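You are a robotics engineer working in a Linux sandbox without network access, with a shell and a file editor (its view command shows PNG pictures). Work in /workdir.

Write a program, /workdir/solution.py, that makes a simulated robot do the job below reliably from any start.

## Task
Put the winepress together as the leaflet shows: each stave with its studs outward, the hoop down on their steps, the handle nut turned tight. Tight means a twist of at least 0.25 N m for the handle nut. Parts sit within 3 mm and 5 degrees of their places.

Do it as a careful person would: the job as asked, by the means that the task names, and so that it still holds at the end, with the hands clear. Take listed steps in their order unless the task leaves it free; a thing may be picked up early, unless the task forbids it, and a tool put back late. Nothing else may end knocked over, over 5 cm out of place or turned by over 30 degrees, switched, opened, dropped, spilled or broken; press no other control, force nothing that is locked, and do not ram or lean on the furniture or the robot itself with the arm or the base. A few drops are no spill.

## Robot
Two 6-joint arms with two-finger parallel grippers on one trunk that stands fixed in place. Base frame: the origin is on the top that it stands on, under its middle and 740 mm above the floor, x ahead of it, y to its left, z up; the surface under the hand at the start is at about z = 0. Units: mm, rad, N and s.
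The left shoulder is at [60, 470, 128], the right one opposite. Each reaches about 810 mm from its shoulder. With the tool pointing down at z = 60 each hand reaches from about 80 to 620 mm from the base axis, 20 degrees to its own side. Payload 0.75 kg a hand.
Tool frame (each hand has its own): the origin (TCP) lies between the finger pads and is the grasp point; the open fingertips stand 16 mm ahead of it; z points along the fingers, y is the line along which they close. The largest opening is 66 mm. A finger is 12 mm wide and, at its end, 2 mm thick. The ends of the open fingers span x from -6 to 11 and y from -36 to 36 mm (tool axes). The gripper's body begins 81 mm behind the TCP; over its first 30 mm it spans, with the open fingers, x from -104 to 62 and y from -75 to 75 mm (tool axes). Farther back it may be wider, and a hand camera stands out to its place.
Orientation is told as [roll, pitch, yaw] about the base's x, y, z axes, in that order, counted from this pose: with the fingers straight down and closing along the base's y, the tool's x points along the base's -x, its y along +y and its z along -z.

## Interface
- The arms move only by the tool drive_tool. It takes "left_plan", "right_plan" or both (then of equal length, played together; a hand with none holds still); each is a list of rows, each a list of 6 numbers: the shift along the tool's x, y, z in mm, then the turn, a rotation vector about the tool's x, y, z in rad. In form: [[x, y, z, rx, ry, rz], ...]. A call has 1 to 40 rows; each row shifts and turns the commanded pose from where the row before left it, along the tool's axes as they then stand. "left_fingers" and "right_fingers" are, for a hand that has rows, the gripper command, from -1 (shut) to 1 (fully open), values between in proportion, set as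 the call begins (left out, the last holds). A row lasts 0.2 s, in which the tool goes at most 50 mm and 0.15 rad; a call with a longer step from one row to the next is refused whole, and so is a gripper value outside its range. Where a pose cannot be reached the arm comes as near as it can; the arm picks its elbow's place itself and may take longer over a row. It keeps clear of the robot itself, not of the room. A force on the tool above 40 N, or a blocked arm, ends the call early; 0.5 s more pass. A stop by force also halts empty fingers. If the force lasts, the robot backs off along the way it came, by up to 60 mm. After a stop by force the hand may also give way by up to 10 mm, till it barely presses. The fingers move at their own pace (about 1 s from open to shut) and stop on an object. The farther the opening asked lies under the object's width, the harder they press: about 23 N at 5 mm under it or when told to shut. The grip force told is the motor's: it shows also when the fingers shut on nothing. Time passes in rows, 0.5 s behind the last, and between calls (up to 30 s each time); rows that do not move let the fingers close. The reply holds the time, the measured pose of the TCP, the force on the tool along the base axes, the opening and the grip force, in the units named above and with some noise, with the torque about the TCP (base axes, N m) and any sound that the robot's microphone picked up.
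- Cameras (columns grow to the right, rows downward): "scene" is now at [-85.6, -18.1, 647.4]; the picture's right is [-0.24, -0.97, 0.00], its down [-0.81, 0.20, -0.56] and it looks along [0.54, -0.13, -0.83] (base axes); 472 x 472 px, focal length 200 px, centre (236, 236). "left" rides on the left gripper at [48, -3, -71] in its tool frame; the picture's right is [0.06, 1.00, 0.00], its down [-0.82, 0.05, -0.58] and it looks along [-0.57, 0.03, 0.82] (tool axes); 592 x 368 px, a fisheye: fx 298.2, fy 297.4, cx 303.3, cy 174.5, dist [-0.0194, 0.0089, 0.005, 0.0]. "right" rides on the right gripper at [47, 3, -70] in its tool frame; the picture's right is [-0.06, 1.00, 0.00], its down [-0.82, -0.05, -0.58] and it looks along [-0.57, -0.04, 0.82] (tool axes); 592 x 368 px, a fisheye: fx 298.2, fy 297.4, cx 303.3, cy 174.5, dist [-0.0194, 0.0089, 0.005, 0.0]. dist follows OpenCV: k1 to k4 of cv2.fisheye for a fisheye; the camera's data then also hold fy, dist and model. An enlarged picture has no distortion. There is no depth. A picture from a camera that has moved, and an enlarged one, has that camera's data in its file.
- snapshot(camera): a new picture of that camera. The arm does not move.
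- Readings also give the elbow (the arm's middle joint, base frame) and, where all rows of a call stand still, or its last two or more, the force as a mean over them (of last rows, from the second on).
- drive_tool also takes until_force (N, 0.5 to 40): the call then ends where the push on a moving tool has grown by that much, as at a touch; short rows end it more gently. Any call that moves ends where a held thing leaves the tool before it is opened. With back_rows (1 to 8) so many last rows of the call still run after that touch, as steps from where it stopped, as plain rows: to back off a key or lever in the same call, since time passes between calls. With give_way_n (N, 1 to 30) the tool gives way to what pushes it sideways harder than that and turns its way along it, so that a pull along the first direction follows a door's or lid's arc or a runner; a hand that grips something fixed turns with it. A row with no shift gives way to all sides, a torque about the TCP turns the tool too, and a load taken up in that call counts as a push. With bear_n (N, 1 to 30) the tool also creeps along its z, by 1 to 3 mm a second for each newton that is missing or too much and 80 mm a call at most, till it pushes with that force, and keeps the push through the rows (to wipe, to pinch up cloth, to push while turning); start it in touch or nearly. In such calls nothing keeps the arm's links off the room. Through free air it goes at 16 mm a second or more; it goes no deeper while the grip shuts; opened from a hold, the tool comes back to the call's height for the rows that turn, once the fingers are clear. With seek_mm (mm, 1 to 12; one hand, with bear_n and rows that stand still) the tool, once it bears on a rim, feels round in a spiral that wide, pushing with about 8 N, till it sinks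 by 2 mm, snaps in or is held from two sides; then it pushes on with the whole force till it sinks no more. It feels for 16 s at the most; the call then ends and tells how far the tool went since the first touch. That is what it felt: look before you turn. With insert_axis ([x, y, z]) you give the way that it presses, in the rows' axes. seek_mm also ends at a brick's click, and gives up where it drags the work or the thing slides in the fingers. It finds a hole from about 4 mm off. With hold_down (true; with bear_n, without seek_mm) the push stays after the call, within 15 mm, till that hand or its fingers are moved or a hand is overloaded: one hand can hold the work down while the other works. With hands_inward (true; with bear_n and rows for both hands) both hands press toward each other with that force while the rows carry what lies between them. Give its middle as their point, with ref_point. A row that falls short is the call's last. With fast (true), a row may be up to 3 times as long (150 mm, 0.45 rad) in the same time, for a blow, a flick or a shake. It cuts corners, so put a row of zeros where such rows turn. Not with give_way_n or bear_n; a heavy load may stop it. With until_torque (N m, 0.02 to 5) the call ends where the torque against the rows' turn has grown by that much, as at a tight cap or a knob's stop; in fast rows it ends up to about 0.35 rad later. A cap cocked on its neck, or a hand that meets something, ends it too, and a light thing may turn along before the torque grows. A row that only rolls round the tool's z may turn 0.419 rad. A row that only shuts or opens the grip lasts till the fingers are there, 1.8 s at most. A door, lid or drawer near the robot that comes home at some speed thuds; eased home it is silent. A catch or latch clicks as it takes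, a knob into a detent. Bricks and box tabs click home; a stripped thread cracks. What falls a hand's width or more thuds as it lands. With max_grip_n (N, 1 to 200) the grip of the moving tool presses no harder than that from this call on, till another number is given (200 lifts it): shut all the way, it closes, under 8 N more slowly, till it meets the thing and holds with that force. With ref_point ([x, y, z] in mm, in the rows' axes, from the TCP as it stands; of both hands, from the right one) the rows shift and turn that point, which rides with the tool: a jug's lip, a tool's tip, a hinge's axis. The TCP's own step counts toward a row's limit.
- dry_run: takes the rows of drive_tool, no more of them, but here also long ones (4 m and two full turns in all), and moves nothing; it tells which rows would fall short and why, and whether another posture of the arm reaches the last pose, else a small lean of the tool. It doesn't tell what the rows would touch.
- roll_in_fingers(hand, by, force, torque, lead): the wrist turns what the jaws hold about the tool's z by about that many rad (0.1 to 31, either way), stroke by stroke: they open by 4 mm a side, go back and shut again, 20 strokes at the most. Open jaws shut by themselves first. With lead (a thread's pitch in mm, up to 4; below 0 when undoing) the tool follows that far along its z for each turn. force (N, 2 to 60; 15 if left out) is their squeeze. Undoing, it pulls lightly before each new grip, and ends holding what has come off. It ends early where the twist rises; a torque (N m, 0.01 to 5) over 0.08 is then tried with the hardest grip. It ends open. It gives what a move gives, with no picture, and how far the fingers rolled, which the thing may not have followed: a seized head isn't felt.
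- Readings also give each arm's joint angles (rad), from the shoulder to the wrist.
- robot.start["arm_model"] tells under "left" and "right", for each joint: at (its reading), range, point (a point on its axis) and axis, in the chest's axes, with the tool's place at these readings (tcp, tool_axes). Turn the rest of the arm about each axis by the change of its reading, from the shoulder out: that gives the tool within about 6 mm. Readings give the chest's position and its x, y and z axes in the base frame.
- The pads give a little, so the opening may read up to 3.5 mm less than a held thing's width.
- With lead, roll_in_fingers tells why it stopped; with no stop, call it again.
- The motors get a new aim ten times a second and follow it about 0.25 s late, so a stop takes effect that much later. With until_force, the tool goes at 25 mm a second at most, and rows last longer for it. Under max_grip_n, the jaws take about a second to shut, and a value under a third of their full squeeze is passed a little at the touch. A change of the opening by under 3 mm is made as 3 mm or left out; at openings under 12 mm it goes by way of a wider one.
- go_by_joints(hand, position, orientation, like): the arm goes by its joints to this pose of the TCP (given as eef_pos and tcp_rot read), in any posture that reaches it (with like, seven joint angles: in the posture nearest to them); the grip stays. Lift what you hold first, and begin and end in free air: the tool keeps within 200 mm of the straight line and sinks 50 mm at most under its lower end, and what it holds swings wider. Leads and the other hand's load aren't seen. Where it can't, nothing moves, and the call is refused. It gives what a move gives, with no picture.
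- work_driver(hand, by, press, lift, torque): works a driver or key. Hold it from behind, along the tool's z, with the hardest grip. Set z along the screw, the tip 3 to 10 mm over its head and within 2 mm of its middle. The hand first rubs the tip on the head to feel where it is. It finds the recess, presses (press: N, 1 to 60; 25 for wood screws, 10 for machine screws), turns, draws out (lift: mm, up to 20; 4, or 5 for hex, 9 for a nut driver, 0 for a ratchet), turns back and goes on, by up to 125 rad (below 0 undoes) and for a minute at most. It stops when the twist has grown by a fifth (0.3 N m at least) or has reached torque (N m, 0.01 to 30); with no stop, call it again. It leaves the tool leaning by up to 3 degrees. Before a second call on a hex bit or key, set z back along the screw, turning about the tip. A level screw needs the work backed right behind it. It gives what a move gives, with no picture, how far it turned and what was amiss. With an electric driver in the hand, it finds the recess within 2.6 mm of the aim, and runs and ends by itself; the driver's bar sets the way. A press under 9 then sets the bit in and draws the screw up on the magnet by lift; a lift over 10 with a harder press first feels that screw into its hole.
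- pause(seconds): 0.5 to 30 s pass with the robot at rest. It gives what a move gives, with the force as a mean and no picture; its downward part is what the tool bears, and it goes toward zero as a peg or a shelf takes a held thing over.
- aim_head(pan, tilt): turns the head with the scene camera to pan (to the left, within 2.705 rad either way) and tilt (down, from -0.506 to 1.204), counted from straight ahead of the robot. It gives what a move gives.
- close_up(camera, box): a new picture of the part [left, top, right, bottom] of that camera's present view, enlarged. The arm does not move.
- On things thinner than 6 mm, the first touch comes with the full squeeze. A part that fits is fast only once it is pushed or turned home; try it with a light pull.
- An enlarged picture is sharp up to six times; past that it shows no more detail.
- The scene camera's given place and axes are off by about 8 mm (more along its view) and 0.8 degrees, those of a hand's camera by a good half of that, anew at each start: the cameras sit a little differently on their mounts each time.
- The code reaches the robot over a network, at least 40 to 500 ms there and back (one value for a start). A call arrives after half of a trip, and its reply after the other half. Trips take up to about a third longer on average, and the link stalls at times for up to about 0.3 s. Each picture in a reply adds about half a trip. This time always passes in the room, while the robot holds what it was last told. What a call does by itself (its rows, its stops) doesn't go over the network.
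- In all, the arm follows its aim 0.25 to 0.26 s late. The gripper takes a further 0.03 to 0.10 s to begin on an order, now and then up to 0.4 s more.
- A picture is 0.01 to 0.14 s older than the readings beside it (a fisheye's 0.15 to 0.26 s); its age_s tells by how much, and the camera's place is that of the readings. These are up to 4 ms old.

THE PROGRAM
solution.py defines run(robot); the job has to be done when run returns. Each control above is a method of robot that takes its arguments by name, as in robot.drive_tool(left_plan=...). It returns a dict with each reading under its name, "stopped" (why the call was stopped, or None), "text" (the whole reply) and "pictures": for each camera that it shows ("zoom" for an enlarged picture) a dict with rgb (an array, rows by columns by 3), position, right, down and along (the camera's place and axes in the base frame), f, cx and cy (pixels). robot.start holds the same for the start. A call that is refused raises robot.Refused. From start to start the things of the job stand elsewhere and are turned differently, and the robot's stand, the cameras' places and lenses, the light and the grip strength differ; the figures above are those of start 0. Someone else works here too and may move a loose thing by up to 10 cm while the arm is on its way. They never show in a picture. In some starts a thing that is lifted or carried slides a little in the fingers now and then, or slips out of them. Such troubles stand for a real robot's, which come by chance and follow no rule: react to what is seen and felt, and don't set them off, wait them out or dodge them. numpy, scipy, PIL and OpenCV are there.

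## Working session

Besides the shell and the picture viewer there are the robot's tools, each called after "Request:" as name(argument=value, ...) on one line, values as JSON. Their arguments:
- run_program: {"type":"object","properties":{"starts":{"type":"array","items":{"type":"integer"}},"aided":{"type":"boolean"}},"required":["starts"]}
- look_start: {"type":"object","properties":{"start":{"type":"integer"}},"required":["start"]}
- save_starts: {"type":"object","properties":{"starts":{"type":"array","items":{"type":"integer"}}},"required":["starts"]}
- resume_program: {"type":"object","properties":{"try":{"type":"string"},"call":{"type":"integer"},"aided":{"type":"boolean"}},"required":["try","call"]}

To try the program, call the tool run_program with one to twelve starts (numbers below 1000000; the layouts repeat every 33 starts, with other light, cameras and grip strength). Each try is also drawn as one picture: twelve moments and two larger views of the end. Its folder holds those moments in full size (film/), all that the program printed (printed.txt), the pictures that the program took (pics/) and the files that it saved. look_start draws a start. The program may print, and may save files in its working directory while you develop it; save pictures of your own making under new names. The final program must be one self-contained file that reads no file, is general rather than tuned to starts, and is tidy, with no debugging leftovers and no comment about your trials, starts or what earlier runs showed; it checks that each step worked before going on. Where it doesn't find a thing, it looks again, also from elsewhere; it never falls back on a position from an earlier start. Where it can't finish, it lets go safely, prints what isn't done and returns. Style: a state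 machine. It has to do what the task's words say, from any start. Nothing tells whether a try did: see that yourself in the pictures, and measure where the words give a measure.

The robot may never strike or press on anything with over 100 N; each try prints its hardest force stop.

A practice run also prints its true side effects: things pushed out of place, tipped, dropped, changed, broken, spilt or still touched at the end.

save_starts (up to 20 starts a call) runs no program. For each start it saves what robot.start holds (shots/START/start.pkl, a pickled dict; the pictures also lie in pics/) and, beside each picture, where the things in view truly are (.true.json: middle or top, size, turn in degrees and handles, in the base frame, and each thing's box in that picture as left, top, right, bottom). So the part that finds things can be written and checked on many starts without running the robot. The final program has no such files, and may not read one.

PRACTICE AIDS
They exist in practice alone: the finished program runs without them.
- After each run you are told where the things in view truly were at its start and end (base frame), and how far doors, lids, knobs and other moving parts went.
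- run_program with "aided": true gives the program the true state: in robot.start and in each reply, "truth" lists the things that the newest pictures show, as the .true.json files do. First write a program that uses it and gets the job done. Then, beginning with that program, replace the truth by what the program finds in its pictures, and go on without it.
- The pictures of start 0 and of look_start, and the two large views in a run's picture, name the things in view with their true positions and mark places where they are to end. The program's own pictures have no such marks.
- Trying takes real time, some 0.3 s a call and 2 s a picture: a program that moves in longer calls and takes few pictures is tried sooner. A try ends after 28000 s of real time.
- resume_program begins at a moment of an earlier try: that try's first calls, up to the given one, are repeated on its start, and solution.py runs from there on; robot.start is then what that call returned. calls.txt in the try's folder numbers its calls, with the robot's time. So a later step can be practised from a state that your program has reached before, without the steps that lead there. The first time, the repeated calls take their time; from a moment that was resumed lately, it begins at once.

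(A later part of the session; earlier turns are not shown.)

```bash
cd /workdir; cat src/80_job*
```

```text
# ---------------------------------------------------------------- the job

MOST_ATTEMPTS = 14
STARTING_TURN = 1.0
HOOP_PLAY = 1.7


class Seat:
    """Where a part belongs, in the pan's frame, and the height of what it has to be lowered into or over."""

    def __init__(self, kind, frame, top, most_slide=0.0, turn=0.0):
        self.kind, self.frame, self.depth, self.most_slide, self.turn = kind, frame, top - frame[2, 3], most_slide, turn

    def place(self, pan):
        frame = pan.pose @ self.frame
        return Place([frame] if self.kind is STAVE else turned_every_way(frame), self.depth, self.most_slide, self.turn)

    def guesses(self, pan):
        """The poses in which a part may sit here, or be stuck on its way down."""
        yaws = np.arange(0.0, math.pi, 0.35) if self.kind is NUT else (0.0, math.pi)[:1 + (self.kind is STAVE)]
        rises = np.arange(0.0, self.depth, 10.0)
        return [pan.pose @ self.frame @ standing(rise * UP, yaw) for rise in rises for yaw in yaws]

    def misfit(self, part, pan):
        """How far a part is beside this seat, over it and turned from it."""
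        frame = inverse(pan.pose @ self.frame) @ part.pose
        return length(frame[:2, 3]), frame[2, 3], turn_of(frame, np.eye(4)) if self.kind is STAVE else tilt_of(frame)

    def is_filled_by(self, part, pan):
        aside, above, turn = self.misfit(part, pan)
        return aside < 5.0 and -5.0 < above < 3.0 and turn < 4 * DEGREE


def leaflet_order():
    stack = (DISC, PLATE, SPACER, SPACER, WASHER)
    levels = FLOOR + np.cumsum([0.0] + [kind.height for kind in stack])
    on_spindle = [Seat(kind, pose(level * UP), SPINDLE_TOP, 52.0) for kind, level in zip(stack, levels)]
    staves = [Seat(STAVE, SOCKETS[index], SOCKET_TOP) for index in (4, 5, 3, 6, 2, 7, 1, 8, 0, 9)]
    hoop = Seat(HOOP, pose((FLOOR + STAVE_STEP) * UP), FLOOR + STAVE_LENGTH, 20.0)
    nut = Seat(NUT, pose((levels[-1] + THREAD_START) * UP), SPINDLE_TOP, turn=STARTING_TURN)
    return on_spindle[:4] + staves + [hoop] + on_spindle[4:] + [nut]


class State(Enum):
    WAKE = auto()
    CALIBRATE = auto()
    SURVEY = auto()
    TRACE = auto()
    SPOT = auto()
    SEARCH = auto()
    CHOOSE = auto()
    APPROACH = auto()
    GRASP = auto()
    CARRY = auto()
    LOWER = auto()
    THREAD = auto()
    RELEASE = auto()
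    CHECK = auto()
    CENTRE = auto()
    TURN = auto()
    TIGHTEN = auto()
    RECOVER = auto()
    FINISH = auto()
    DONE = auto()


class Job:
    """The state machine. Each state has a method of its name that returns the next state.

    Seats holds what is still to be fitted, in order. Errands and setbacks are counted for the seat in hand.
    """

    def __init__(self, robot):
        self.room, self.state, self.seats = Room(robot), State.WAKE, leaflet_order()
        self.troubles = (Setback, robot.Refused)
        self.errand, self.fork, self.calibrated, self.tight = None, None, False, False
        self.errands, self.setbacks, self.nudges, self.last_place = [], 0, 0, None

    def step(self):
        try:
            self.state = getattr(self, self.state.name.lower())()
        except self.troubles as trouble:
            print(f"{self.state.name.lower()}: {trouble}")
            self.setbacks += 1
            self.state = State.RECOVER if self.setbacks + len(self.errands) < MOST_ATTEMPTS else State.FINISH

    def wake(self):
        for arm in self.room.arms:
            arm.travel([arm.home])
        self.room.head.aim(0.2 * math.sin(2.0 * self.setbacks), HEAD_TILT)
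        self.room.find_pan()
        return State.SURVEY

    def calibrate(self):
        calibration = Calibration(self.room)
        for arm in self.room.arms:
            calibration.calibrate(arm)
            self.room.park(arm)
        self.room.align_head()
        self.calibrated = True
        return State.SURVEY

    def survey(self):
        self.room.survey()
        return State.SPOT if self.last_place is None else State.TRACE

    def trace(self):
        """Looks from close by for a part that went astray, at its seat and where it was last."""
        room, seat, point, self.last_place = self.room, self.seats[0], self.last_place, None
        at_press = length(point[:2] - room.pan.pose[:2, 3]) < 120.0
        if room.missing(seat.kind):
            room.search(seat.kind, np.r_[point[:2], 100.0 if at_press else 40.0], [seat.guesses(room.pan)] * at_press)
        for arm in room.arms:
            room.park(arm)
        return State.SPOT

    def spot(self):
        room, views = self.room, self.room.overview()
        for kind in STOCK:
            room.find_on_table(kind, views, room.scene_view)
        if not self.calibrated:
            return State.CALIBRATE
        return State.SEARCH if self.seats and not room.at_hand(self.seats[0].kind) else State.CHOOSE

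    def search(self):
        """Looks with the hands' cameras on the press and the rack, behind them, and then all over the table."""
        room, seat = self.room, self.seats[0]
        tall = [thing.middle for thing in (room.rack, room.pan) if thing]
        behind = [point + 140.0 * unit(point - room.head.eye[:3, 3]) for point in tall]
        spread_out = [(x, y) for y in (480, 240, 0, -240, -480) for x in (190, 450)]
        room.search(seat.kind, room.pan.middle, [seat.guesses(room.pan)])
        for point in tall[:-1] + behind + spread_out:
            if not room.at_hand(seat.kind):
                room.search(seat.kind, np.r_[point[:2], 40.0])
        if not room.at_hand(seat.kind):
            raise Setback(f"no {seat.kind.name} is in sight")
        return State.CHOOSE

    def choose(self):
        self.errand = None
        if not self.seats:
            return State.TURN
        room, seat = self.room, self.seats[0]
        parts = room.at_hand(seat.kind)
        for part in parts:
            if seat.is_filled_by(part, room.pan):
                return self.accept(part)
        if not parts:
            return State.RECOVER
        if self.setbacks + len(self.errands) >= MOST_ATTEMPTS:
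            return State.FINISH
        self.errand = self.plan(parts, seat.place(room.pan))
        self.errands.append(self.errand)
        note("plan", None, None, describe(self))
        return State.APPROACH

    def plan(self, parts, target):
        """The easiest errand for one of some parts: for those that stand free, else the racked, else the fallen ones.

        A hold that was tried before for this seat counts as harder. With no errand, a part has to be traced anew.
        """
        room, tried = self.room, Counter((errand.arm, errand.hold) for errand in self.errands)
        parts = sorted(parts, key=lambda part: -length(part.middle - room.arms[1].chain.shoulder))
        fallen = [part for part in parts if tilt_of(part.pose) > math.pi / 4]
        racked = [part for part in parts if part in room.racked]
        free = [part for part in parts if part not in fallen + racked]
        for some in (free, racked[:1] + racked[1:][-1:], racked[1:-1], fallen):
            plans = [(cost + 8.0 * rank + 10.0 * tried[take.arm, take.hold], Errand(room, part, take, leave))
                     for rank, part in enumerate(some) for cost, take, leave in Mover(room, part).choices(target)]
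            for _, errand in sorted(plans, key=lambda plan: plan[0])[:16]:
                if errand.is_feasible():
                    return errand
        doubtful = parts[self.setbacks % len(parts)]
        room.forget(doubtful)
        self.last_place = doubtful.middle
        raise Setback(f"no arm can take the {doubtful.kind.name} to its place")

    def accept(self, part):
        """Counts a part as fitted and goes on to the next seat, once the hoop is centred."""
        room, seat = self.room, self.seats[0]
        if seat.kind is HOOP and seat.misfit(part, room.pan)[0] > HOOP_PLAY and self.nudges < 3:
            return State.CENTRE
        room.forget(part)
        room.fitted.append(part)
        if seat.kind is NUT:
            self.fork = Fork(room, part, seat.frame[2, 3] - THREAD_START)
        self.seats, self.errands, self.setbacks = self.seats[1:], [], 0
        return State.CHOOSE

    def approach(self):
        return State.GRASP if self.errand.approach() else State.CHOOSE

    def grasp(self):
        self.errand.grasp()
        return State.CARRY

    def carry(self):
        self.errand.carry()
        return State.LOWER

    def lower(self):
        self.errand.lower()
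        return State.THREAD if self.errand.leave.place.turn else State.RELEASE

    def thread(self):
        self.errand.thread()
        return State.RELEASE

    def release(self):
        self.errand.release()
        return State.CHECK

    def check(self):
        errand = self.errand
        if tilt_of(errand.part.pose) > ASKEW:
            return State.RECOVER
        check_rest(self.room, errand.arm, errand.part)
        if errand.leave.place.depth and not self.seats[0].is_filled_by(errand.part, self.room.pan):
            raise Setback(f"the {errand.name} does not sit right")
        return State.CHOOSE

    def centre(self):
        self.nudges += 1
        hoop = next(part for part in self.room.loose if part.kind is HOOP)
        nudge_hoop(self.room, hoop, self.room.pan.pose @ self.seats[0].frame)
        return State.CHOOSE

    def turn(self):
        if self.fork.strokes == MOST_STROKES:
            return State.FINISH
        if self.fork.stroke():
            return State.TIGHTEN
        self.fork.withdraw()
        return State.TURN

    def tighten(self):
        reached = self.fork.pull_tight()
        self.fork.withdraw()
        self.fork.sight()
        self.tight = reached and self.fork.height < 2.0
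        return State.FINISH if self.tight else State.TURN

    def recover(self):
        """Tries again with a part that is still held, or clears the hands away and takes stock."""
        errand = self.errand
        if errand and errand.holds_on() and self.setbacks < MOST_ATTEMPTS // 2:
            if self.setbacks % 2 == 0:
                errand.turn_aside()
            errand.draw_out()
            return State.CARRY
        if errand:
            self.errand, self.last_place = None, (errand.held if errand.load else errand.part).middle
            if errand.part not in self.room.racked or self.setbacks > 1:
                self.room.forget(errand.part)
            errand.let_go()
        for arm in self.room.arms:
            self.room.park(arm)
        return State.SURVEY if self.calibrated else State.WAKE

    def finish(self):
        """Sets down what is still held, takes the hands away, and tells what is not done."""
        errand, steps = self.errand, []
        if errand and errand.holds_on():
            steps += [errand.draw_out, errand.turn_aside, errand.carry, errand.lower]
        steps += [errand.let_go] if errand else []
        for step in steps + [partial(self.room.park, arm) for arm in self.room.arms]:
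            try:
                step()
            except self.troubles as trouble:
                print(f"finish: {trouble}")
        unfitted = Counter(seat.kind.name for seat in self.seats)
        undone = [f"{count} x {name} not fitted" for name, count in unfitted.items()]
        undone += [] if self.tight else ["the handle nut not tight"]
        print("Not done: " + ", ".join(undone) if undone else "The winepress is together and its nut is tight.")
        return State.DONE


def run(robot):
    job = Job(robot)
    while job.state is not State.DONE:
        job.step()
```

```bash
cd /workdir; cat src/60_holds*; cat src/50_space*
```

```text
# ---------------------------------------------------------------- choosing how to move a part

STANDOFF = 45.0
WORK_GAP = 3.0
HANDING_OVER = 25.0
ASKEW = 10 * DEGREE
LEANS = (0, 15, -15, 25, -25, 35, -35, 45)


class Hold:
    """A way to hold a part: its pose in the tool's frame, its width between the fingers, and their opening.

    The point is where the fingertips reach down to on the upright part, and the tool faces and leans so many degrees.
    """

    def __init__(self, point, yaw, lean, width, spare):
        axes = leaning(yaw * DEGREE, lean * DEGREE)
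        self.pose = inverse(pose(point + 5.0 * abs(math.sin(lean * DEGREE)) * UP - axes @ FINGERTIP, axes))
        self.width, self.opening, self.cost = width, min(width + spare, WIDEST), (lean / 12) ** 2

    def tool_for(self, frame):
        return frame @ inverse(self.pose)


def holds_at(point, yaws, width, spare, leans=LEANS):
    return [Hold(point, yaw, lean, width, spare) for yaw in yaws for lean in leans]


def against_hoop(yaw, lean):
    """The pose in which the shut fingers just touch the hoop from outside."""
    radius = 90.0
    for _ in range(5):
        hold = Hold((radius, 0, 5), yaw, lean, 0.0, 0.0)
        radius -= Thing(fingers_shape(0), np.eye(4)).gap(Thing(HOOP.shape, hold.pose), 30.0)
    return hold


def holds_on_hub(leans):
    """Holds on the nut from the side, under its handle, with the fingertips a little past its axis."""
    return [Hold(math.copysign(3.5, lean) * heading(yaw * DEGREE), yaw, lean, 31.6, 20.0)
            for yaw in (90, -90) for lean in leans]


HOLDS = {DISC: holds_at((0, 0, 7), [0], 28.0, 24.0), PLATE: holds_at((0, 0, 19), [0], 44.0, 22.0),
         SPACER: holds_at((0, 0, 9), [0], 50.0, 16.0), WASHER: holds_at((0, 0, 3.2), [0], 38.0, 20.0),
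         HOOP: holds_at((68.7, 0, 8), [90, -90], 4.6, 12.0), STAVE: holds_at((-2.5, 0, 93.2), [90, -90], 7.0, 14.0),
         NUT: holds_at((0, 0, 26), [0, 180], 14.0, 20.0) + holds_on_hub((65, -65, 75, -75))}
STEEP_LEANS = [sense * lean for lean in (45, 55, 70, 90, 110, 130) for sense in (1, -1)]
RIGHTING_HOLDS = {STAVE: [hold for height in (66, 80, 45, 18) for yaws, width in (([0, 180], 28.0), ([90, -90], 12.0))
                          for hold in holds_at((0, 0, height), yaws, width, 14.0, STEEP_LEANS)],
                  SPACER: holds_at((0, 0, 10), [0], 50.0, 16.0, STEEP_LEANS), NUT: holds_on_hub((90, -90, 110, -110))}
HOOP_NUDGES = [against_hoop(yaw, lean) for yaw in (90, -90) for lean in LEANS]


def turned_every_way(frame):
    return [frame @ standing([0, 0, 0], yaw * DEGREE) for yaw in range(0, 360, 12)]


class Place:
    """Where a part is taken or left.

    It has the poses that will do, the depth by which the part there sits in its socket or on the spindle, the most
    that the part may slide down by itself where the hand cannot follow it all the way, and the turn it is to be given.
    """

    def __init__(self, frames, depth=0.0, most_slide=0.0, turn=0.0):
        self.frames, self.depth, self.most_slide, self.turn = frames, depth, most_slide, turn
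        self.stroke = max(depth + 18.0, 38.0)


class Stop:
    """An arm's stop at a place: the part's pose, and how far it slides down after the fingers let go."""

    def __init__(self, arm, hold, place, frame, slide, cost):
        self.arm, self.hold, self.place, self.frame, self.slide, self.cost = arm, hold, place, frame, slide, cost

    def posture(self, height):
        return self.arm.posture(self.hold.tool_for(raised(self.frame, height)))


def backed_off(tool, distance=STANDOFF):
    return tool @ pose([0, 0, -distance])


def strain(arm, angles):
    """How awkward a posture is: stretched out, with the wrist nearly straight or much twisted, or cramped."""
    bend = angles[2] - arm.chain.crook
    gap = Thing(PALM, arm.chain.forward(angles)).gap(arm.base, 45.0) if bend > 2.1 else 45.0
    return (6 * max(1.0 - bend, 0)) ** 2 + (5 * max(0.9 - angles[4], 0)) ** 2 + (angles[3] / 0.6) ** 2 \
        + (angles[5] / 1.6) ** 2 + ((45.0 - gap) / 5) ** 2


def best_stop(space, hold, place):
    """The easiest stop with a hold at a place, or None if the arm cannot work there."""
    arm, candidates = space.arm, []
    for frame in place.frames:
        tools = [hold.tool_for(raised(frame, place.stroke)), hold.tool_for(frame), backed_off(hold.tool_for(frame))]
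        tools += [backed_off(hold.tool_for(screwed(frame, place.turn)))] if place.turn else []
        postures = [arm.reach(tool) for tool in tools]
        if all(angles is not None and abs(angles[5] - postures[0][5]) < math.pi for angles in postures):
            cramped = arm.reach(hold.tool_for(raised(frame, place.stroke + 40))) is None
            candidates.append((max(strain(arm, angles) for angles in postures) + 6 * cramped, frame, postures[0]))
    for cost, frame, above in sorted(candidates, key=lambda candidate: candidate[0]):
        for slide in np.arange(0.0, place.most_slide + 1, 4.0):
            tool = hold.tool_for(raised(frame, slide))
            postures = [arm.reach(backed_off(tool, back)) for back in (0.0, STANDOFF / 2, STANDOFF)] + [above]
            postures += [arm.reach(backed_off(hold.tool_for(screwed(frame, place.turn))))] if place.turn else []
            if all(angles is not None and (space.room(angles) > [WORK_GAP, 1.5]).all() for angles in postures):
                return Stop(arm, hold, place, frame, slide, cost + hold.cost / 2 + slide / 6)
    return None


class Mover:
    """Chooses the arm and the hold for moving a part, by way of a rest on the table if no hold serves both ends."""

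    def __init__(self, room, part):
        self.room, self.part, self.spaces = room, part, {}

    def ways(self, holds):
        return list(itertools.product(self.room.arms, holds))

    def at_rest(self, frame, depth=0.0):
        """The place of the part at a pose, which is raised if it was measured to reach into the table."""
        frames = [raised(frame, max(-self.part.at(frame).bottom, 0.0))]
        if self.part.kind.reversible and tilt_of(frame) > ASKEW:
            frames.append(self.part.kind.half_turned(frames[0], 0))
        if self.part.kind.round:
            frames = [turned for frame in frames for turned in turned_every_way(frame)]
        return Place(frames, depth)

    def stops(self, place, ways):
        found = {}
        for arm, hold in ways:
            if (arm, hold.opening) not in self.spaces:
                self.spaces[arm, hold.opening] = self.room.space(arm, hold.opening, without=[self.part])
            found[arm, hold] = best_stop(self.spaces[arm, hold.opening], hold, place)
        return {way: stop for way, stop in found.items() if stop}

    @staticmethod
    def pairs(first, second, extra=0.0):
        return [(first[way].cost + second[way].cost + extra, first[way], second[way]) for way in first if way in second]

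    def rests(self, arms, attitude=np.eye(3)):
        """Free places on the table at which to leave the part, roomy and within easy reach of some arms."""
        part, things, spots = self.part.at(pose(matrix=attitude)), self.room.things(self.part), []
        resting = shifted(part.pose, -np.r_[part.middle[:2], part.bottom])
        for x, y in itertools.product(range(75, 480, 35), range(-350, 351, 35)):
            there = part.at(shifted(resting, [x, y, 0]))
            gap = min(there.gap(thing, 90.0) for thing in things)
            far = max(length(arm.chain.shoulder[:2] - [x, y]) for arm in arms)
            if gap > 25:
                spots.append((0.1 * math.hypot(x - 200, y) + (max(far - 500, 0) / 10) ** 2 - gap, [x, y, 0.0]))
        alike = 1 if tilt_of(resting) > ASKEW else part.kind.turns_alike
        yaws = range(0, 360 // alike, 45) if alike else [0]
        return [self.at_rest(standing(spot, yaw * DEGREE) @ resting) for _, spot in sorted(spots)[:6] for yaw in yaws]

    def by_way_of_rest(self, taking, leaving, attitude):
        """The costs and the stops for taking the part to a rest from which it can go on."""
        if not (taking and leaving):
            return []
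        found, arms = [], [min(stops.values(), key=lambda stop: stop.cost).arm for stops in (taking, leaving)]
        for rest in self.rests(arms, attitude):
            resting = self.stops(rest, taking.keys() | leaving.keys())
            onward = [cost for cost, _, _ in self.pairs(resting, leaving)]
            found += self.pairs(taking, resting, min(onward) + HANDING_OVER) if onward else []
        return found

    def choices(self, target):
        """The costs, and the stops at which to take the part and to leave it.

        A part that has fallen over may have to be stood up first, and before that to be turned as it lies.
        """
        kind, frame = self.part.kind, self.part.pose
        aside, rise = length(frame[:2, 3] - target.frames[0][:2, 3]), frame[2, 3] - target.frames[0][2, 3]
        righting = self.ways(RIGHTING_HOLDS.get(kind, []) if tilt_of(frame) > ASKEW else [])
        start = self.at_rest(frame, max(target.depth - rise, 0) if aside < 15 else 0.0)
        taking = self.stops(start, self.ways(HOLDS[kind]) + righting)
        leaving = self.stops(target, self.ways(HOLDS[kind]))
        found = self.pairs(taking, leaving)
        if all(cost > HANDING_OVER for cost, _, _ in found):
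            found += self.by_way_of_rest(taking, leaving, np.eye(3))
        if righting and not found:
            upright = Place([frame for rest in self.rests(self.room.arms) for frame in rest.frames])
            found = self.by_way_of_rest(taking, {**leaving, **self.stops(upright, righting)}, frame[:3, :3])
        return found


# ---------------------------------------------------------------- free space

MARGIN = 15.0
CRUISING_HEIGHT = 55.0
LEVERS = np.array([520.0, 520.0, 400.0, 200.0, 260.0, 110.0])
DETOURS = ((0, 0, 35), (0, 0, 80), (0, 0, 140), (70, 0, 60), (70, 0, 140), (160, 0, 30), (160, 0, 140),
           (30, 110, 30), (30, -110, 30))
MOST_STRAYS = 400


def sweep(start, end):
    """The farthest that any part of the arm may go between two postures."""
    return float(np.abs(end - start) @ LEVERS)


class Space:
    """Where an arm can go among some things, with its fingers at an opening and perhaps a load in the tool's frame."""

    def __init__(self, arm, things, opening, load, margin):
        self.arm, self.things, self.opening, self.load, self.margin = arm, list(things), opening, load, margin
        clouds = [thing.points for thing in self.things]
        self.lows, self.highs = np.array([c.min(0) for c in clouds]), np.array([c.max(0) for c in clouds])

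    def room(self, angles):
        """How far the hand, its load and the forearm are from any thing, and how high they are over the table."""
        parts = self.arm.body(angles, self.opening)[:3]
        if self.load is not None:
            parts.append(self.load.at(parts[0].pose @ self.load.pose))
        gap, height = self.margin + 30.0, math.inf
        for part in parts:
            points = part.points
            low, high = points.min(0), points.max(0)
            apart = np.linalg.norm(np.maximum(np.maximum(self.lows - high, low - self.highs), 0), axis=1)
            for index in np.argsort(apart):
                if apart[index] >= gap or gap < 0:
                    break
                gap = min(gap, part.gap(self.things[index], gap))
            height = min(height, low[2])
        return np.array([gap, height])

    def passable(self, start, end, needed):
        part, whole = 0.0, sweep(start, end) + 1e-9
        while part < 1:
            angles = start + part * (end - start)
            spare = (self.room(angles) - needed(angles)).min()
            if spare < 0:
                return False
            part += (spare + 8.0) / whole
        return True

    def corners(self, start, goal):
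        """Postures worth going by, the nearest first: over the ends, drawn back from them, and to either side."""
        found = [self.arm.home]
        for angles in (start, goal):
            tool = self.arm.chain.forward(angles)
            back = unit((self.arm.chain.shoulder - tool[:3, 3]) * [1, 1, 0])
            found += [self.arm.reach(shifted(tool, near * back + aside * np.cross(UP, back) + up * UP))
                      for near, aside, up in DETOURS]
        return sorted((angles for angles in found if angles is not None),
                      key=lambda angles: sweep(start, angles) + sweep(angles, goal))

    def strays(self, ways):
        """Postures at random near the ends of the ways found so far."""
        random = np.random.default_rng(0)
        for count in range(MOST_STRAYS):
            tips = ways[count % 2]
            step = random.normal(size=6) * [1.0, 1.0, 1.0, 0.2, 0.7, 0.2] - [0.0, 0.5, 0.0, 0.0, 0.0, 0.0]
            angles = tips[random.integers(len(tips))][-1] + step * random.choice([15.0, 35.0, 70.0]) / LEVERS
            if self.arm.can_hold(angles):
                yield angles

    def route(self, start, goal):
        """The corners of a clear way to some joint angles, or None. The margins shrink to what its ends allow."""
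        wanted = np.array([self.margin, CRUISING_HEIGHT])
        ends = [(self.arm.chain.forward(angles), self.room(angles)) for angles in (start, goal)]

        def needed(angles):
            tool = self.arm.chain.forward(angles)
            return np.min([wanted] + [room - 1.5 + np.array([0.08, 0.3]) * length(tool[:3, 3] - end[:3, 3])
                                      for end, room in ends], axis=0)

        def extended(tips, angles):
            nearest = sorted(tips, key=lambda way: sweep(way[-1], angles))[:3]
            return next((way + [angles] for way in nearest if self.passable(way[-1], angles, needed)), None)

        if self.passable(start, goal, needed):
            return [goal]
        ways = ([[start]], [[goal]])
        for angles in itertools.chain(self.corners(start, goal), self.strays(ways)):
            if (self.room(angles) > needed(angles)).all():
                there, back = (extended(tips, angles) for tips in ways)
                if there and back:
                    return self.shortened(there + back[-2::-1], needed)
                for tips, way in zip(ways, (there, back)):
                    tips += [way] if way else []
        return None

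    def shortened(self, way, needed):
        corners, here = [], 0
        while here < len(way) - 1:
            here = next((index for index in range(len(way) - 1, here + 1, -1)
                         if self.passable(way[here], way[index], needed)), here + 1)
            corners.append(way[here])
        return corners

    def go(self, goal):
        if sweep(self.arm.angles, goal) < 12.0:
            return
        corners = self.route(self.arm.angles, goal)
        if corners is None:
            raise Setback(f"the {self.arm.name} arm has no clear way")
        self.arm.travel(corners)


def vantages(space, point):
    """The joint angles from which the hand's camera has a point in view behind the fingertips, the safest first."""
    arm, found = space.arm, []
    sight = unit(FINGERTIP - arm.mount[:3, 3])
    for yaw, lean, distance in itertools.product(range(0, 360, 30), (-25, -10, 5, 20, 35, 50), (240, 290, 340)):
        axes = leaning(yaw * DEGREE, lean * DEGREE)
        angles = arm.reach(pose(point - axes @ (arm.mount[:3, 3] + distance * sight), axes))
        if angles is not None and abs(angles[5]) < 2.4 and (space.room(angles) > [space.margin, 150]).all():
            found.append((distance + 2 * abs(lean - 10) + 40 * abs(angles[5]) + 60 * abs(angles[3]), angles))
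    return [angles for _, angles in sorted(found, key=lambda pair: pair[0])]
```

```bash
cd /workdir; cat src/35_finder*; cat dev/ed.py; cat tmp/drop2.py
```

```text
# ---------------------------------------------------------------- finding things on the table

CELL = 4.0
GRID = np.stack(np.meshgrid(np.arange(-50, 780, CELL), np.arange(-760, 640, CELL), indexing="ij"), -1)
ON_TABLE = (25.0, 25.0, 3.0, 0.01, 0.01, 0.25)
LEVEL = (25.0, 25.0, 2.0, 1e-4, 1e-4, 0.25)
RESTING = (25.0, 25.0, 0.01, 1e-4, 1e-4, 0.25)
ANYHOW = (15.0, 15.0, 15.0, 0.3, 0.3, 0.3)
VOXEL = 6.0
TUMBLES = Rotation.random(2500, 0).as_matrix()


def table_colour(views, things):
    """The middling colour of the table in front of the robot, or None if too little of it is in view."""
    points = np.c_[GRID[25:130:2, 80:300:2].reshape(-1, 2), np.zeros(53 * 110)]
    colours = []
    for view in views:
        pixels = view.pixels_of(points)
        free = view.contains(pixels) & ~view.hidden(points, list(things) + view.robot_parts, 8.0)
        if free.any():
            colours.append(view.sample(pixels[None, free])[0])
    return np.median(np.concatenate(colours), 0) if sum(map(len, colours)) > 100 else None


def colour_map(views, colour, level):
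    """How much of a colour lies at each cell of a level plane, and which cells are in view."""
    points = np.dstack([GRID, np.full(GRID.shape[:2], level)]).reshape(-1, 3)
    total, count = np.zeros(GRID.shape[:2]), np.zeros(GRID.shape[:2])
    for view in views:
        pixels = view.pixels_of(points)
        seen = view.contains(pixels).reshape(count.shape)
        total += seen * view.likeness(colour, view.sample(pixels.reshape(GRID.shape)))
        count += seen
    return total / np.maximum(count, 1), count > 0


def ring_mean(values, inner, outer):
    span = np.arange(-int(outer / CELL), int(outer / CELL) + 1) * CELL
    radius = np.hypot(*np.meshgrid(span, span))
    kernel = ((radius >= inner) & (radius <= outer)).astype(float)
    return cv2.filter2D(values, -1, kernel / kernel.sum(), borderType=cv2.BORDER_CONSTANT)


def peaks(score, apart, least, most):
    score, found = score.copy(), []
    while len(found) < most and score.max() > least:
        found.append(np.r_[GRID[np.unravel_index(score.argmax(), score.shape)], 0.0])
        score[np.linalg.norm(GRID - found[-1][:2], axis=2) < apart] = 0
    return found


def long_axis(values, centre, radius):
    """The middle and the direction of the patch round a point."""
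    near = np.linalg.norm(GRID - centre[:2], axis=2) < radius
    weights, points = values[near] + 1e-9, GRID[near]
    middle = weights @ points / weights.sum()
    axes = np.linalg.eigh(np.cov(points.T, aweights=weights))[1]
    return np.r_[middle, 0.0], bearing_of(axes[:, 1])


def unexplained(views, colour, level, things):
    """A colour map without what the known things account for."""
    values, _ = colour_map(views, colour, level)
    cells = np.flatnonzero(values > 0.1)
    points = np.c_[GRID.reshape(-1, 2)[cells], np.full(len(cells), level)]
    eye = views[0].camera[:3, 3]
    beyond = eye + (points - eye) * (eye[2] + 2) / (eye[2] - level)
    values.flat[cells[views[0].hidden(beyond, things, 7.0)]] = 0
    return values


def spot(views, kind, things, most=3):
    """The places on the table where things of a kind may stand upright, the likeliest first."""
    values = unexplained(views, kind.colour, kind.level, things)
    if kind is HOOP:
        score = ring_mean(values, 64, 74) - np.maximum(ring_mean(values, 35, 52), ring_mean(values, 86, 100))
    else:
        score = ring_mean(values, 0, kind.radius) - ring_mean(values, kind.radius + 8, kind.radius + 22)
    places = peaks(score, max(kind.radius, 40), 0.1, most)
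    return [long_axis(values, place, 55)[0] for place in places] if kind in (NUT, STAVE) else places


def resting_guesses(views, kind, things, most):
    """For each place where a part may stand on the table, the poses worth trying there."""
    if kind.round:
        near = [standing([x, y, 0]) for x in (0, -16, 16) for y in (0, -16, 16)]
    else:
        near = [standing([0, 0, 0], yaw * DEGREE) for yaw in range(0, 360 // kind.turns_alike, 20)]
    return [[shifted(frame, place) for frame in near] for place in spot(views, kind, things, most)]


def colour_evidence(views, colour, cells, things):
    """At each point of a block, the views that show a colour which no known thing explains, less those that don't."""
    points, total = cells.reshape(-1, 3), np.zeros(cells.shape[:-1])
    alike = [thing for thing in things if thing.kind not in (None, RACK) and thing.kind.colour == colour]
    for view in views:
        eye, pixels = view.camera[:3, 3], view.pixels_of(points)
        like = view.likeness(colour, view.sample(pixels.reshape(len(cells), -1, 2))).ravel()
        beyond = eye + (points - eye) * eye[2] / np.maximum(eye[2] - points[:, 2:], 20.0)
        shown = view.contains(pixels) & ~view.hidden(points, things + view.robot_parts, 2.0)
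        total += (shown * (like - 1 + like * ~view.hidden(beyond, alike, 2.0))).reshape(total.shape)
    return total


def tumbled_guesses(views, kind, point, things):
    """For each place near a point where views from several sides show a part's colour, the poses that best fill it."""
    shape, across, heights = kind.shape, np.arange(-150.0, 151.0, VOXEL), np.arange(2.0, point[2] + 110.0, VOXEL)
    cells = np.stack(np.meshgrid(point[0] + across, point[1] + across, heights, indexing="ij"), -1)
    border = int(shape.radius / VOXEL) + 4
    evidence = np.pad(colour_evidence(views, kind.colour, cells, things), border, constant_values=-1.0)
    shown = np.maximum(evidence, 0)
    middles = np.argsort((uniform_filter(shown, 11) - uniform_filter(shown, 3)).ravel())[:900]
    probes = np.random.default_rng(0).uniform(shape.cloud.min(0) - 14, shape.cloud.max(0) + 14, (20000, 3))
    outside = shape.distance(probes)
    core, rind = probes[outside < -1.5][:50] - shape.middle, probes[(outside > 9) & (outside < 14)][:40] - shape.middle

    def mean_of(values, points):
        steps = np.rint(points / VOXEL).astype(int) @ (np.array(values.strides) // values.itemsize)
        return values.take(middles[:, None] + steps, mode="clip").mean(1)

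    scores = np.array([mean_of(evidence, core @ turn.T) - 0.5 * mean_of(shown, rind @ turn.T) for turn in TUMBLES])
    centres = cells[0, 0, 0] + VOXEL * (np.transpose(np.unravel_index(middles, evidence.shape)) - border)
    places = []
    while len(places) < 3 and scores.max() > 0.15:
        near = np.linalg.norm(centres - centres[scores.max(0).argmax()], axis=1) < 30.0
        best = scores[:, near].argmax(1)
        places.append([pose(centres[near][best[index]] - TUMBLES[index] @ shape.middle, TUMBLES[index])
                       for index in np.argsort(-scores[:, near].max(1))[:24]])
        note("tumbled", None, None, round(scores.max(), 2), centres[scores.max(0).argmax()])
        scores[:, near] = 0
    return places


def look_alikes(kind, frame):
    """For a part's pose and each half turn of it, the poses that are easily taken for that one."""
    steps = (((5, 0, 0), 0), ((0, 5, 0), 0), ((0, 0, 8), 0), ((0, 0, 0), 0.3))
    changes = [standing(sense * np.array(shift), sense * turn) for sense in (1, -1) for shift, turn in steps]
    turns = [frame] + [kind.half_turned(frame, axis) for axis in range(3)]
    return [[turned] + [turned @ change for change in changes] for turned in turns]


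def spout_evidence(views, frame):
    """How red the views are where a pan at this pose has its spout and legs, and not beside them."""
    spout = corners_of([103, -13, 70], [116, 13, 70])
    flanks = corners_of([108, -27, 70], [116, 27, 70])
    legs = np.array([90 * heading(angle * DEGREE) + z * UP for angle in (60, 180, 300) for z in (12, 24)])
    evidence = 0.0
    for view in views:
        for points, weight in ((spout, 1.0), (flanks, -0.5), (legs, 0.5)):
            pixels = view.pixels_of(apply(frame, points))
            red = view.likeness(RED, view.sample(pixels[None]))[0]
            evidence += weight * (red * view.contains(pixels)).mean()
    return evidence


def fit_pan(views, place):
    """The pan's fit near a place. The sockets give its yaw but for tenths of a turn, and the spout gives the rest."""
    guesses = [[Thing(PAN.shape, standing(place, yaw * DEGREE))] for yaw in (0, 9, 18, 27)]
    frame = best_fit(views, guesses, ON_TABLE, 12.0).pose
    frame = max((frame @ standing([0, 0, 0], yaw * DEGREE) for yaw in range(0, 360, 36)),
                key=lambda turned: spout_evidence(views, turned))
    return fit_things(views, [Thing(PAN.shape, frame)], (10.0, 10.0, 15.0, 0.02, 0.02, 0.05), 3.0)


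def find_leaflet(views, things):
    """The leaflet is the wide white patch whose lower edge stands on the table."""
    white, _ = colour_map(views, WHITE, 0.0)
    ahead, behind = (cv2.blur(np.roll(white, shift, 0), (int(380 / CELL), 9), borderType=cv2.BORDER_CONSTANT)
                     for shift in (-6, 6))
    fits = []
    for place in peaks(ahead - behind, 150, 0.05, 3):
        frames = [standing(place, yaw) @ pose([0, y, 0]) for y in range(-160, 161, 40) for yaw in (-0.12, 0, 0.12)]
        fits.append(best_fit(views, [[Thing(LEAFLET.shape, frame)] for frame in frames], LEVEL, 25.0, things))
    fit = max(fits, key=lambda fit: fit.evidence, default=None)
    note("leaflet", fit, None, [(round(fit.support, 2), round(fit.merit, 2), round(fit.evidence)) for fit in fits])
    return fit.pose if fit and fit.merit > 0.45 else None


def pattern_sum(values, points):
    """At each cell, the sum of the values at some points counted from that cell."""
    kernel = np.zeros((81, 81))
    np.add.at(kernel, tuple(np.rint(points[:, :2] / CELL).astype(int).T + 40), 1.0)
    return cv2.filter2D(values, -1, kernel, borderType=cv2.BORDER_CONSTANT)


def rack_guesses(views, group):
    """For the two places where the views show most of the colours of a rack and its staves, the poses worth trying."""
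    feet = np.reshape([apply(inverse(group[0].pose), stave.pose[:3, 3]) for stave in group[1:]], (-1, 3))
    rim = np.array([[x, y, 0.0] for x in (-40, 40) for y in range(-120, 121, 24)] + [[0, -120, 0], [0, 120, 0]])
    board = colour_map(views, BROWN, 20.0)[0] + 0.3 * colour_map(views, WOOD, 20.0)[0]
    wood = sum(colour_map(views, WOOD, level)[0] for level in (50.0, 75.0, 100.0)) / 2
    found = []
    for yaw in np.arange(0, 360, 5) * DEGREE:
        score = sum(pattern_sum(values, points @ about_z(yaw).T)
                    for values, points in ((board, rim), (-0.7 * board, rim * [1.7, 1.2, 0]), (wood, feet)))
        found += [(-score[tuple(((place[:2] - GRID[0, 0]) / CELL).astype(int))], standing(place, yaw))
                  for place in peaks(score, 20.0, 1.0, 4)]
    frames = [frame for _, frame in sorted(found, key=lambda pair: pair[0])]
    near = [length(frame[:3, 3] - frames[0][:3, 3]) < 110 for frame in frames]
    places = [[frame for frame, is_near in zip(frames, near) if is_near == which][:24] for which in (True, False)]
    return [frames for frames in places if frames]


def turned_round(things):
    return [thing.at(thing.pose @ standing([0, 0, 0], math.pi * (thing.kind is STAVE))) for thing in things]


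def fit_facing(views, things, spread, others):
    """Fits things with their staves facing either way, and gives the better fit with the things as it has them."""
    tries = [(best_fit(views, [moved(group, group[0].pose @ pose([x, 0, 0])) for x in (-4, 0, 4)], spread, 4.0, others),
              group) for group in (things, turned_round(things))]
    note("facing", None, [fit.merit * 100 for fit, _ in tries])
    fit, group = max(tries, key=lambda pair: pair[0].merit)
    return fit, moved(group, fit.pose)


def sub(path,old,new):
    import glob
    path=path if '/' in path else glob.glob(f'/workdir/src/{path}*')[0]
    s=open(path).read(); assert s.count(old)==1,(path,old,s.count(old)); open(path,'w').write(s.replace(old,new))
def between(path,start,end,new):
    import glob
    path=path if '/' in path else glob.glob(f'/workdir/src/{path}*')[0]
    s=open(path).read(); i=s.index(start); j=s.index(end,i+1) if end else len(s); open(path,'w').write(s[:i]+new+s[j:])
DROPS={13,11,9,7,5,4,3,2,1}


def drop(job, rng):
    e=job.errand; arm=e.arm; room=job.room
    above = e.tool_for(raised(e.leave.frame, e.leave.place.stroke))
    space=room.space(arm, e.hold.width, e.load)
    corners=space.route(arm.angles, arm.posture(above))
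    if corners:
        keep=arm.follow; rows=int(rng.integers(1,22))
        def part(path,**o):
            n=1
            while n<min(rows,len(path)) and length((arm.chain.forward(path[n])@e.load.pose)[:2,3]-room.pan.pose[:2,3])>175: n+=1
            keep(path[:n],**o)
        arm.follow=part; arm.travel(corners); del arm.follow
    t=nudged(arm.tool,np.r_[0,0,0,rng.normal(size=2)*0.05,0],e.held.middle); q=arm.reach(t)
    if q is not None and (space.room(q)>3).all(): arm.travel([q])
    log('DROP',e.name,e.held.pose[:3,3],'from',e.take.frame[:3,3])
    arm.set_fingers(arm.opening+6); arm.set_fingers(0.0)
def drive_job(job):
    done=set(); rng=np.random.default_rng(int(abs(job.room.arms[0].read_pose[0,3])*10))
    while job.state is not State.DONE and job.state is not State.TURN:
        dump(job,f'ck/{CALLS[0]:04d}_{job.state.name}.pkl'); t=time.process_time(); st=job.state; n=job.setbacks
        if st is State.CARRY and len(job.seats) not in done and len(job.seats) in DROPS:
            done.add(len(job.seats))
            try: drop(job,rng)
            except Setback as x: log('DROPFAIL',x)
        job.step(); log(st.name,f"{job.room.link.readings['clock']:.0f}s cpu {time.process_time()-t:.1f}",'SETBACK' if job.setbacks>n else '')
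        if job.setbacks>=4: break
    dump(job,f'ck/{CALLS[0]:04d}_{job.state.name}.pkl'); print('seats left',len(job.seats),'calls',CALLS[0])
```

```bash
cd /workdir; cat src/10_geometry*; cat src/30_vision*
```

```text
# ---------------------------------------------------------------- poses

UP = np.array([0.0, 0.0, 1.0])
TOOL_DOWN = np.diag([-1.0, 1.0, -1.0])
DEGREE = math.pi / 180


def rot(vector):
    return cv2.Rodrigues(np.asarray(vector, float).reshape(3, 1))[0]


def rotvec(matrix):
    return Rotation.from_matrix(matrix[:3, :3]).as_rotvec()


def about_y(angle):
    cos, sin = math.cos(angle), math.sin(angle)
    return np.array([[cos, 0, sin], [0, 1, 0], [-sin, 0, cos]])


def about_z(angle):
    cos, sin = math.cos(angle), math.sin(angle)
    return np.array([[cos, -sin, 0], [sin, cos, 0], [0, 0, 1]])


def pose(position=(0.0, 0.0, 0.0), matrix=None):
    result = np.eye(4)
    result[:3, 3] = position
    if matrix is not None:
        result[:3, :3] = matrix
    return result


def standing(position, yaw=0.0):
    return pose(position, about_z(yaw))


def inverse(frame):
    return np.linalg.inv(frame)


def apply(frame, points):
    return np.asarray(points, float) @ frame[:3, :3].T + frame[:3, 3]


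def shifted(frame, shift):
    return pose(frame[:3, 3] + shift, frame[:3, :3])


def raised(frame, height):
    return shifted(frame, height * UP)


def nudged(frame, change, pivot=None):
    """A pose shifted by change[:3] and turned by change[3:6] about a point, all in the axes of the pose's parent."""
    pivot = frame[:3, 3] if pivot is None else pivot
    turn = rot(change[3:6])
    return pose(pivot + change[:3] + turn @ (frame[:3, 3] - pivot), turn @ frame[:3, :3])


def difference(frame, reference, point=(0.0, 0.0, 0.0)):
    """The shift of a point of a body, and the body's turn, from one pose to another."""
    return np.r_[apply(frame, point) - apply(reference, point), rotvec(frame[:3, :3] @ reference[:3, :3].T)]


def yaw_of(frame):
    return math.atan2(frame[1, 0], frame[0, 0])


def levelled(frame, height=0.0):
    return standing([frame[0, 3], frame[1, 3], height], yaw_of(frame))


def tilt_of(frame):
    return math.acos(np.clip(frame[2, 2], -1.0, 1.0))


def turn_of(first, second):
    return math.acos(np.clip(((first[:3, :3] * second[:3, :3]).sum() - 1) / 2, -1.0, 1.0))


def unit(vector):
    vector = np.asarray(vector, float)
    return vector / np.maximum(np.linalg.norm(vector, axis=-1, keepdims=True), 1e-9)


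def length(vector):
    return math.sqrt(np.dot(vector, vector))


def heading(angle):
    return np.array([math.cos(angle), math.sin(angle), 0.0])


def bearing_of(vector):
    return math.atan2(vector[1], vector[0])


def leaning(yaw, lean):
    """The tool's axes when it faces yaw and its fingers lean forward; the camera is then on the low side."""
    return about_z(yaw) @ about_y(-lean) @ TOOL_DOWN


def corners_of(low, high):
    return np.array(list(itertools.product(*zip(low, high))), float)


# ---------------------------------------------------------------- pictures

# Ranges of log red/green, log blue/green and log brightness, each counted from the colour of the table.
COLOURS = {RED: ((0.42, 9), (-0.4, 0.4), (-9, 9)), WOOD: ((0.045, 0.3), (-0.38, -0.05), (-0.55, 9)),
           BROWN: ((0.17, 0.45), (-0.4, -0.08), (-1.1, 0.05)), GOLD: ((0.02, 0.6), (-9, -0.45), (-9, 9)),
           STEEL: ((-0.3, -0.04), (0.03, 0.4), (-0.6, 9)), BLACK: ((-0.35, 0.25), (-0.4, 0.5), (-9, -0.75)),
           WHITE: ((-0.3, -0.05), (0.06, 0.4), (0.2, 9))}
SOFTNESS = (0.015, 0.015, 0.08)
DRIFT = (1.2, 1.2, 1.2)


def camera_pose(picture):
    left, _, right = np.linalg.svd(np.c_[picture["right"], picture["down"], picture["along"]])
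    return pose(picture["position"], left @ right)


class View:
    """A picture without distortion, with the camera's pose, the table's colour in it, and the robot's parts."""

    def __init__(self, picture, camera, table=None, robot_parts=()):
        self.rgb = np.asarray(picture["rgb"], np.float32)
        self.focal, self.centre = picture["f"], np.array([picture["cx"], picture["cy"]]) - 0.5
        self.camera, self.table, self.robot_parts = camera, table, list(robot_parts)
        self.blurred = {}

    def project(self, points):
        points = np.atleast_2d(points)
        return self.centre + self.focal * points[:, :2] / np.maximum(points[:, 2:], 1.0)

    def pixels_of(self, points):
        return self.project(apply(inverse(self.camera), points))

    def contains(self, pixels, margin=0):
        height, width = self.rgb.shape[:2]
        return (pixels >= margin).all(1) & (pixels[:, 0] < width - margin) & (pixels[:, 1] < height - margin)

    def sample(self, pixels, blur=1.0):
        if blur not in self.blurred:
            self.blurred[blur] = cv2.GaussianBlur(self.rgb, (0, 0), blur)
        pixels = pixels.astype(np.float32)
        return cv2.remap(self.blurred[blur], pixels[..., 0], pixels[..., 1], cv2.INTER_LINEAR,
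                         borderMode=cv2.BORDER_REPLICATE)

    def shades(self, rgb):
        logs = np.log((rgb + 6) / (self.table + 6))
        return logs[..., 0] - logs[..., 1], logs[..., 2] - logs[..., 1], logs.mean(-1)

    def likeness(self, colour, rgb):
        """How well pixels go with one of the parts' colours, from 0 to 1."""
        like = np.ones(rgb.shape[:-1])
        if colour != ANY and self.table is not None:
            for shade, (low, high), soft in zip(self.shades(rgb), COLOURS[colour], SOFTNESS):
                like *= np.clip(0.5 + np.minimum(shade - low, high - shade) / (3 * soft), 0, 1)
        return like

    def hidden(self, points, things, grow=1.0):
        """Which points the things hide from the camera."""
        eye, hidden = self.camera[:3, 3], np.zeros(len(points), bool)
        rays = unit(points - eye)
        for thing in things:
            way = thing.middle - eye
            near = np.flatnonzero(way @ way - (rays @ way) ** 2 < (thing.shape.radius + grow) ** 2)
            if len(near):
                back = inverse(thing.pose)
                hidden[near] |= thing.shape.hides(apply(back, points[near]), apply(back, eye), grow)
        return hidden


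class Sight:
    """One shape in one view, behind some other things. placing(x) gives its pose for the unknowns x."""

    def __init__(self, view, shape, placing, others=()):
        self.view, self.shape, self.placing, self.others = view, shape, placing, list(others)
        self.points, self.hits, self.merit = np.zeros((0, 3)), np.zeros(0), 0.0

    def search(self, x, reach):
        """Looks across each visible edge, up to reach mm to either side, for edges in the picture."""
        view, placed = self.view, self.placing(x)
        frame = inverse(view.camera) @ placed
        eye = inverse(frame)[:3, 3]
        points, tangents, own, colours, kinds, shown = self.shape.edges_from(eye, placed[2, :3])
        seen = apply(frame, points)
        pixels = view.project(seen)
        along = view.project(apply(frame, points + 0.1 * tangents)) - pixels
        scale = view.focal / np.maximum(seen[:, 2], 1.0)
        index = np.flatnonzero(shown & (seen[:, 2] > 10) & view.contains(pixels, 5)
                               & (np.linalg.norm(along, axis=1) > 0.015 * scale))
        index = index[~self.shape.hides(points[index], eye, -0.15)]
        index = index[~view.hidden(apply(placed, points[index]), self.others, 0.6)]
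        self.points, self.hits, self.merit = points[index], np.zeros(len(index)), 0.0
        if not len(index):
            return
        pixels, along, colours, kinds = pixels[index], unit(along[index]), colours[index], kinds[index]
        self.normals = along[:, ::-1] * [-1, 1]
        inward = view.project(apply(frame, points[index] + 0.1 * own[index])) - pixels
        self.normals *= np.where((inward * self.normals).sum(1) < 0, -1, 1)[:, None]
        self.pixels, self.scale = pixels, float(np.median(scale[index]))
        half = max(reach * self.scale, 4.0)
        step = 0.5 if half < 14 else 1.0 if half < 36 else 2.0
        offsets = np.arange(-int(half / step) - 7, int(half / step) + 8) * step
        lines = pixels[:, None] + offsets[None, :, None] * self.normals[:, None]
        blur = max(0.8, step)
        profile = sum(view.sample(lines + k * blur * along[:, None], blur) for k in (-3, -1.5, 0, 1.5, 3)) / 5
        lag = 2 if step < 1 else 1
        change = profile[:, 2 * lag:] - profile[:, :-2 * lag]
        level = profile[:, lag:-lag].mean(2) + 25
        grey = change.mean(2)
        tint = np.linalg.norm(change - grey[..., None], axis=2)
        strength = np.where((kinds == BRIGHT)[:, None] & (grey <= 0), 0, np.hypot(grey, 1.5 * tint))
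        before, middle, after = strength[:, :-2], strength[:, 1:-1], strength[:, 2:]
        peak = (middle > before) & (middle >= after)
        bend = np.minimum(before + after - 2 * middle, -1e-6)
        self.found = offsets[lag + 1:-lag - 1] + step * np.clip(0.5 * (before - after) / bend, -0.5, 0.5)
        contrast = np.maximum(middle - 1.0, 0) / level[:, 1:-1]
        places = np.arange(lag + 1, len(offsets) - lag - 1)
        inner, outer = np.minimum(places + 2 * lag + 1, len(offsets) - 1), np.maximum(places - 2 * lag - 1, 0)
        fitting = np.ones(contrast.shape)
        for colour in set(colours) - {ANY}:
            like, outline = view.likeness(colour, profile[colours == colour]), kinds[colours == colour] == OUTLINE
            fitting[colours == colour] = (0.35 + 0.65 * like[:, inner]) * (1 - 0.5 * outline[:, None] * like[:, outer])
        self.edges = np.where(peak, contrast ** 2 / (contrast ** 2 + 0.04 ** 2), 0)
        self.worth = self.edges * fitting

    def offsets(self, x):
        return ((self.view.pixels_of(apply(self.placing(x), self.points)) - self.pixels) * self.normals).sum(1)

    def pull(self, offsets, width):
        """Where the picture's edges draw each sample, and how surely."""
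        nearness = self.worth * np.exp(-0.5 * ((self.found - offsets[:, None]) / width) ** 2)
        total = nearness.sum(1)
        return (nearness * self.found).sum(1) / (total + 1e-9) - offsets, total / (total + 0.2)

    def judge(self, x):
        if len(self.points):
            near = np.abs(self.found - self.offsets(x)[:, None]) < max(1.0, 0.35 * self.scale)
            self.hits, self.merit = (self.edges * near).max(1), (self.worth * near).max(1).sum()


class Fit:
    """Finds the unknowns x that lay the shapes on the pictures' edges. Each is 0, give or take its spread.

    Its support is the share of the edges that should be in view which the pictures do show. Its merit, by which
    fits are compared, also counts whether those edges have the right colours. Its evidence grows with their number.
    """

    def __init__(self, sights, spread, reach, start=(), finest=1.2):
        spread = np.asarray(spread, float)
        x = np.r_[start, np.zeros(len(spread) - len(start))]
        information = np.diag(spread ** -2.0)
        for reach in [reach] + [step for step in (8.0, 3.0, 1.2) if finest <= step < 0.65 * reach]:
            for sight in sights:
                sight.search(x, reach)
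            active = [sight for sight in sights if len(sight.points)]
            slopes = [self.slope(sight, x, spread) for sight in active]
            for part in (0.55, 0.55, 0.45, 0.38, 0.3, 0.25, 0.2):
                information, drift = np.diag(spread ** -2.0), -x / spread ** 2
                for sight, slope in zip(active, slopes):
                    width = max(part * reach * sight.scale, 0.9)
                    error, trust = sight.pull(sight.offsets(x), width)
                    trust = trust / (2.5 * width) ** 2
                    information += slope.T @ (trust[:, None] * slope)
                    drift += slope.T @ (trust * error)
                x = x + np.linalg.solve(information, drift)
        for sight in sights:
            sight.judge(x)
        hits = np.concatenate([sight.hits for sight in sights])
        self.x, self.covariance = x, np.linalg.inv(information)
        self.samples, self.support = len(hits), float(hits.sum() / (len(hits) + 3))
        self.pose, self.merit = sights[0].placing(x), sum(sight.merit for sight in sights) / (len(hits) + 10)
        self.evidence = (self.merit - 0.3) * len(hits)

    @staticmethod
    def slope(sight, x, spread):
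        here, steps = sight.offsets(x), np.minimum(spread, 1.0) * 1e-3
        return np.array([(sight.offsets(x + step * axis) - here) / step for step, axis in zip(steps, np.eye(len(x)))]).T


def surest_fit(sights, likely, possible, starts):
    """The fit within the likely spread, unless one from the starts, within the possible spread, is clearly better."""
    staying = Fit(sights, likely, 1.2)
    roaming = max((Fit(sights, possible, 3.0, start) for start in [(), *starts]), key=lambda fit: fit.merit)
    if roaming.merit > 1.06 * staying.merit:
        return Fit(sights, possible, 1.2, roaming.x)
    return Fit(sights, likely, 1.2, staying.x)


def sights_of(views, things, others=(), pivot=None):
    """Things that shift and turn as one about a pivot. Three more unknowns shift them in each later view."""
    pivot = things[0].middle if pivot is None else pivot

    def placing(frame, index, x):
        return shifted(nudged(frame, x, pivot), x[3 * index + 3:3 * index + 6] if index else 0.0)

    return [Sight(view, thing.shape, partial(placing, thing.pose, index),
                  [other for other in itertools.chain(things, others, view.robot_parts) if other is not thing])
            for index, view in enumerate(views) for thing in things]


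def fit_things(views, things, spread, reach, others=(), pivot=None, start=(), finest=1.2):
    return Fit(sights_of(views, things, others, pivot), spread + DRIFT * (len(views) - 1), reach, start, finest)


def moved(things, frame):
    """Copies of things that move as one, with the first of them at a pose."""
    return [thing.at(frame @ inverse(things[0].pose) @ thing.pose) for thing in things]


def best_fit(views, guesses, spread, reach, others=()):
    """Tries several guesses, each a list of things, and refines those that the pictures bear out best."""
    rough = [(fit_things(views, things, spread, reach, others, finest=3.0), things) for things in guesses]
    likeliest = [moved(things, fit.pose) for fit, things in sorted(rough, key=lambda pair: -pair[0].merit)[:3]]
    return max((fit_things(views, things, spread, 3.0, others) for things in guesses[:1] + likeliest),
               key=lambda fit: fit.merit)
```

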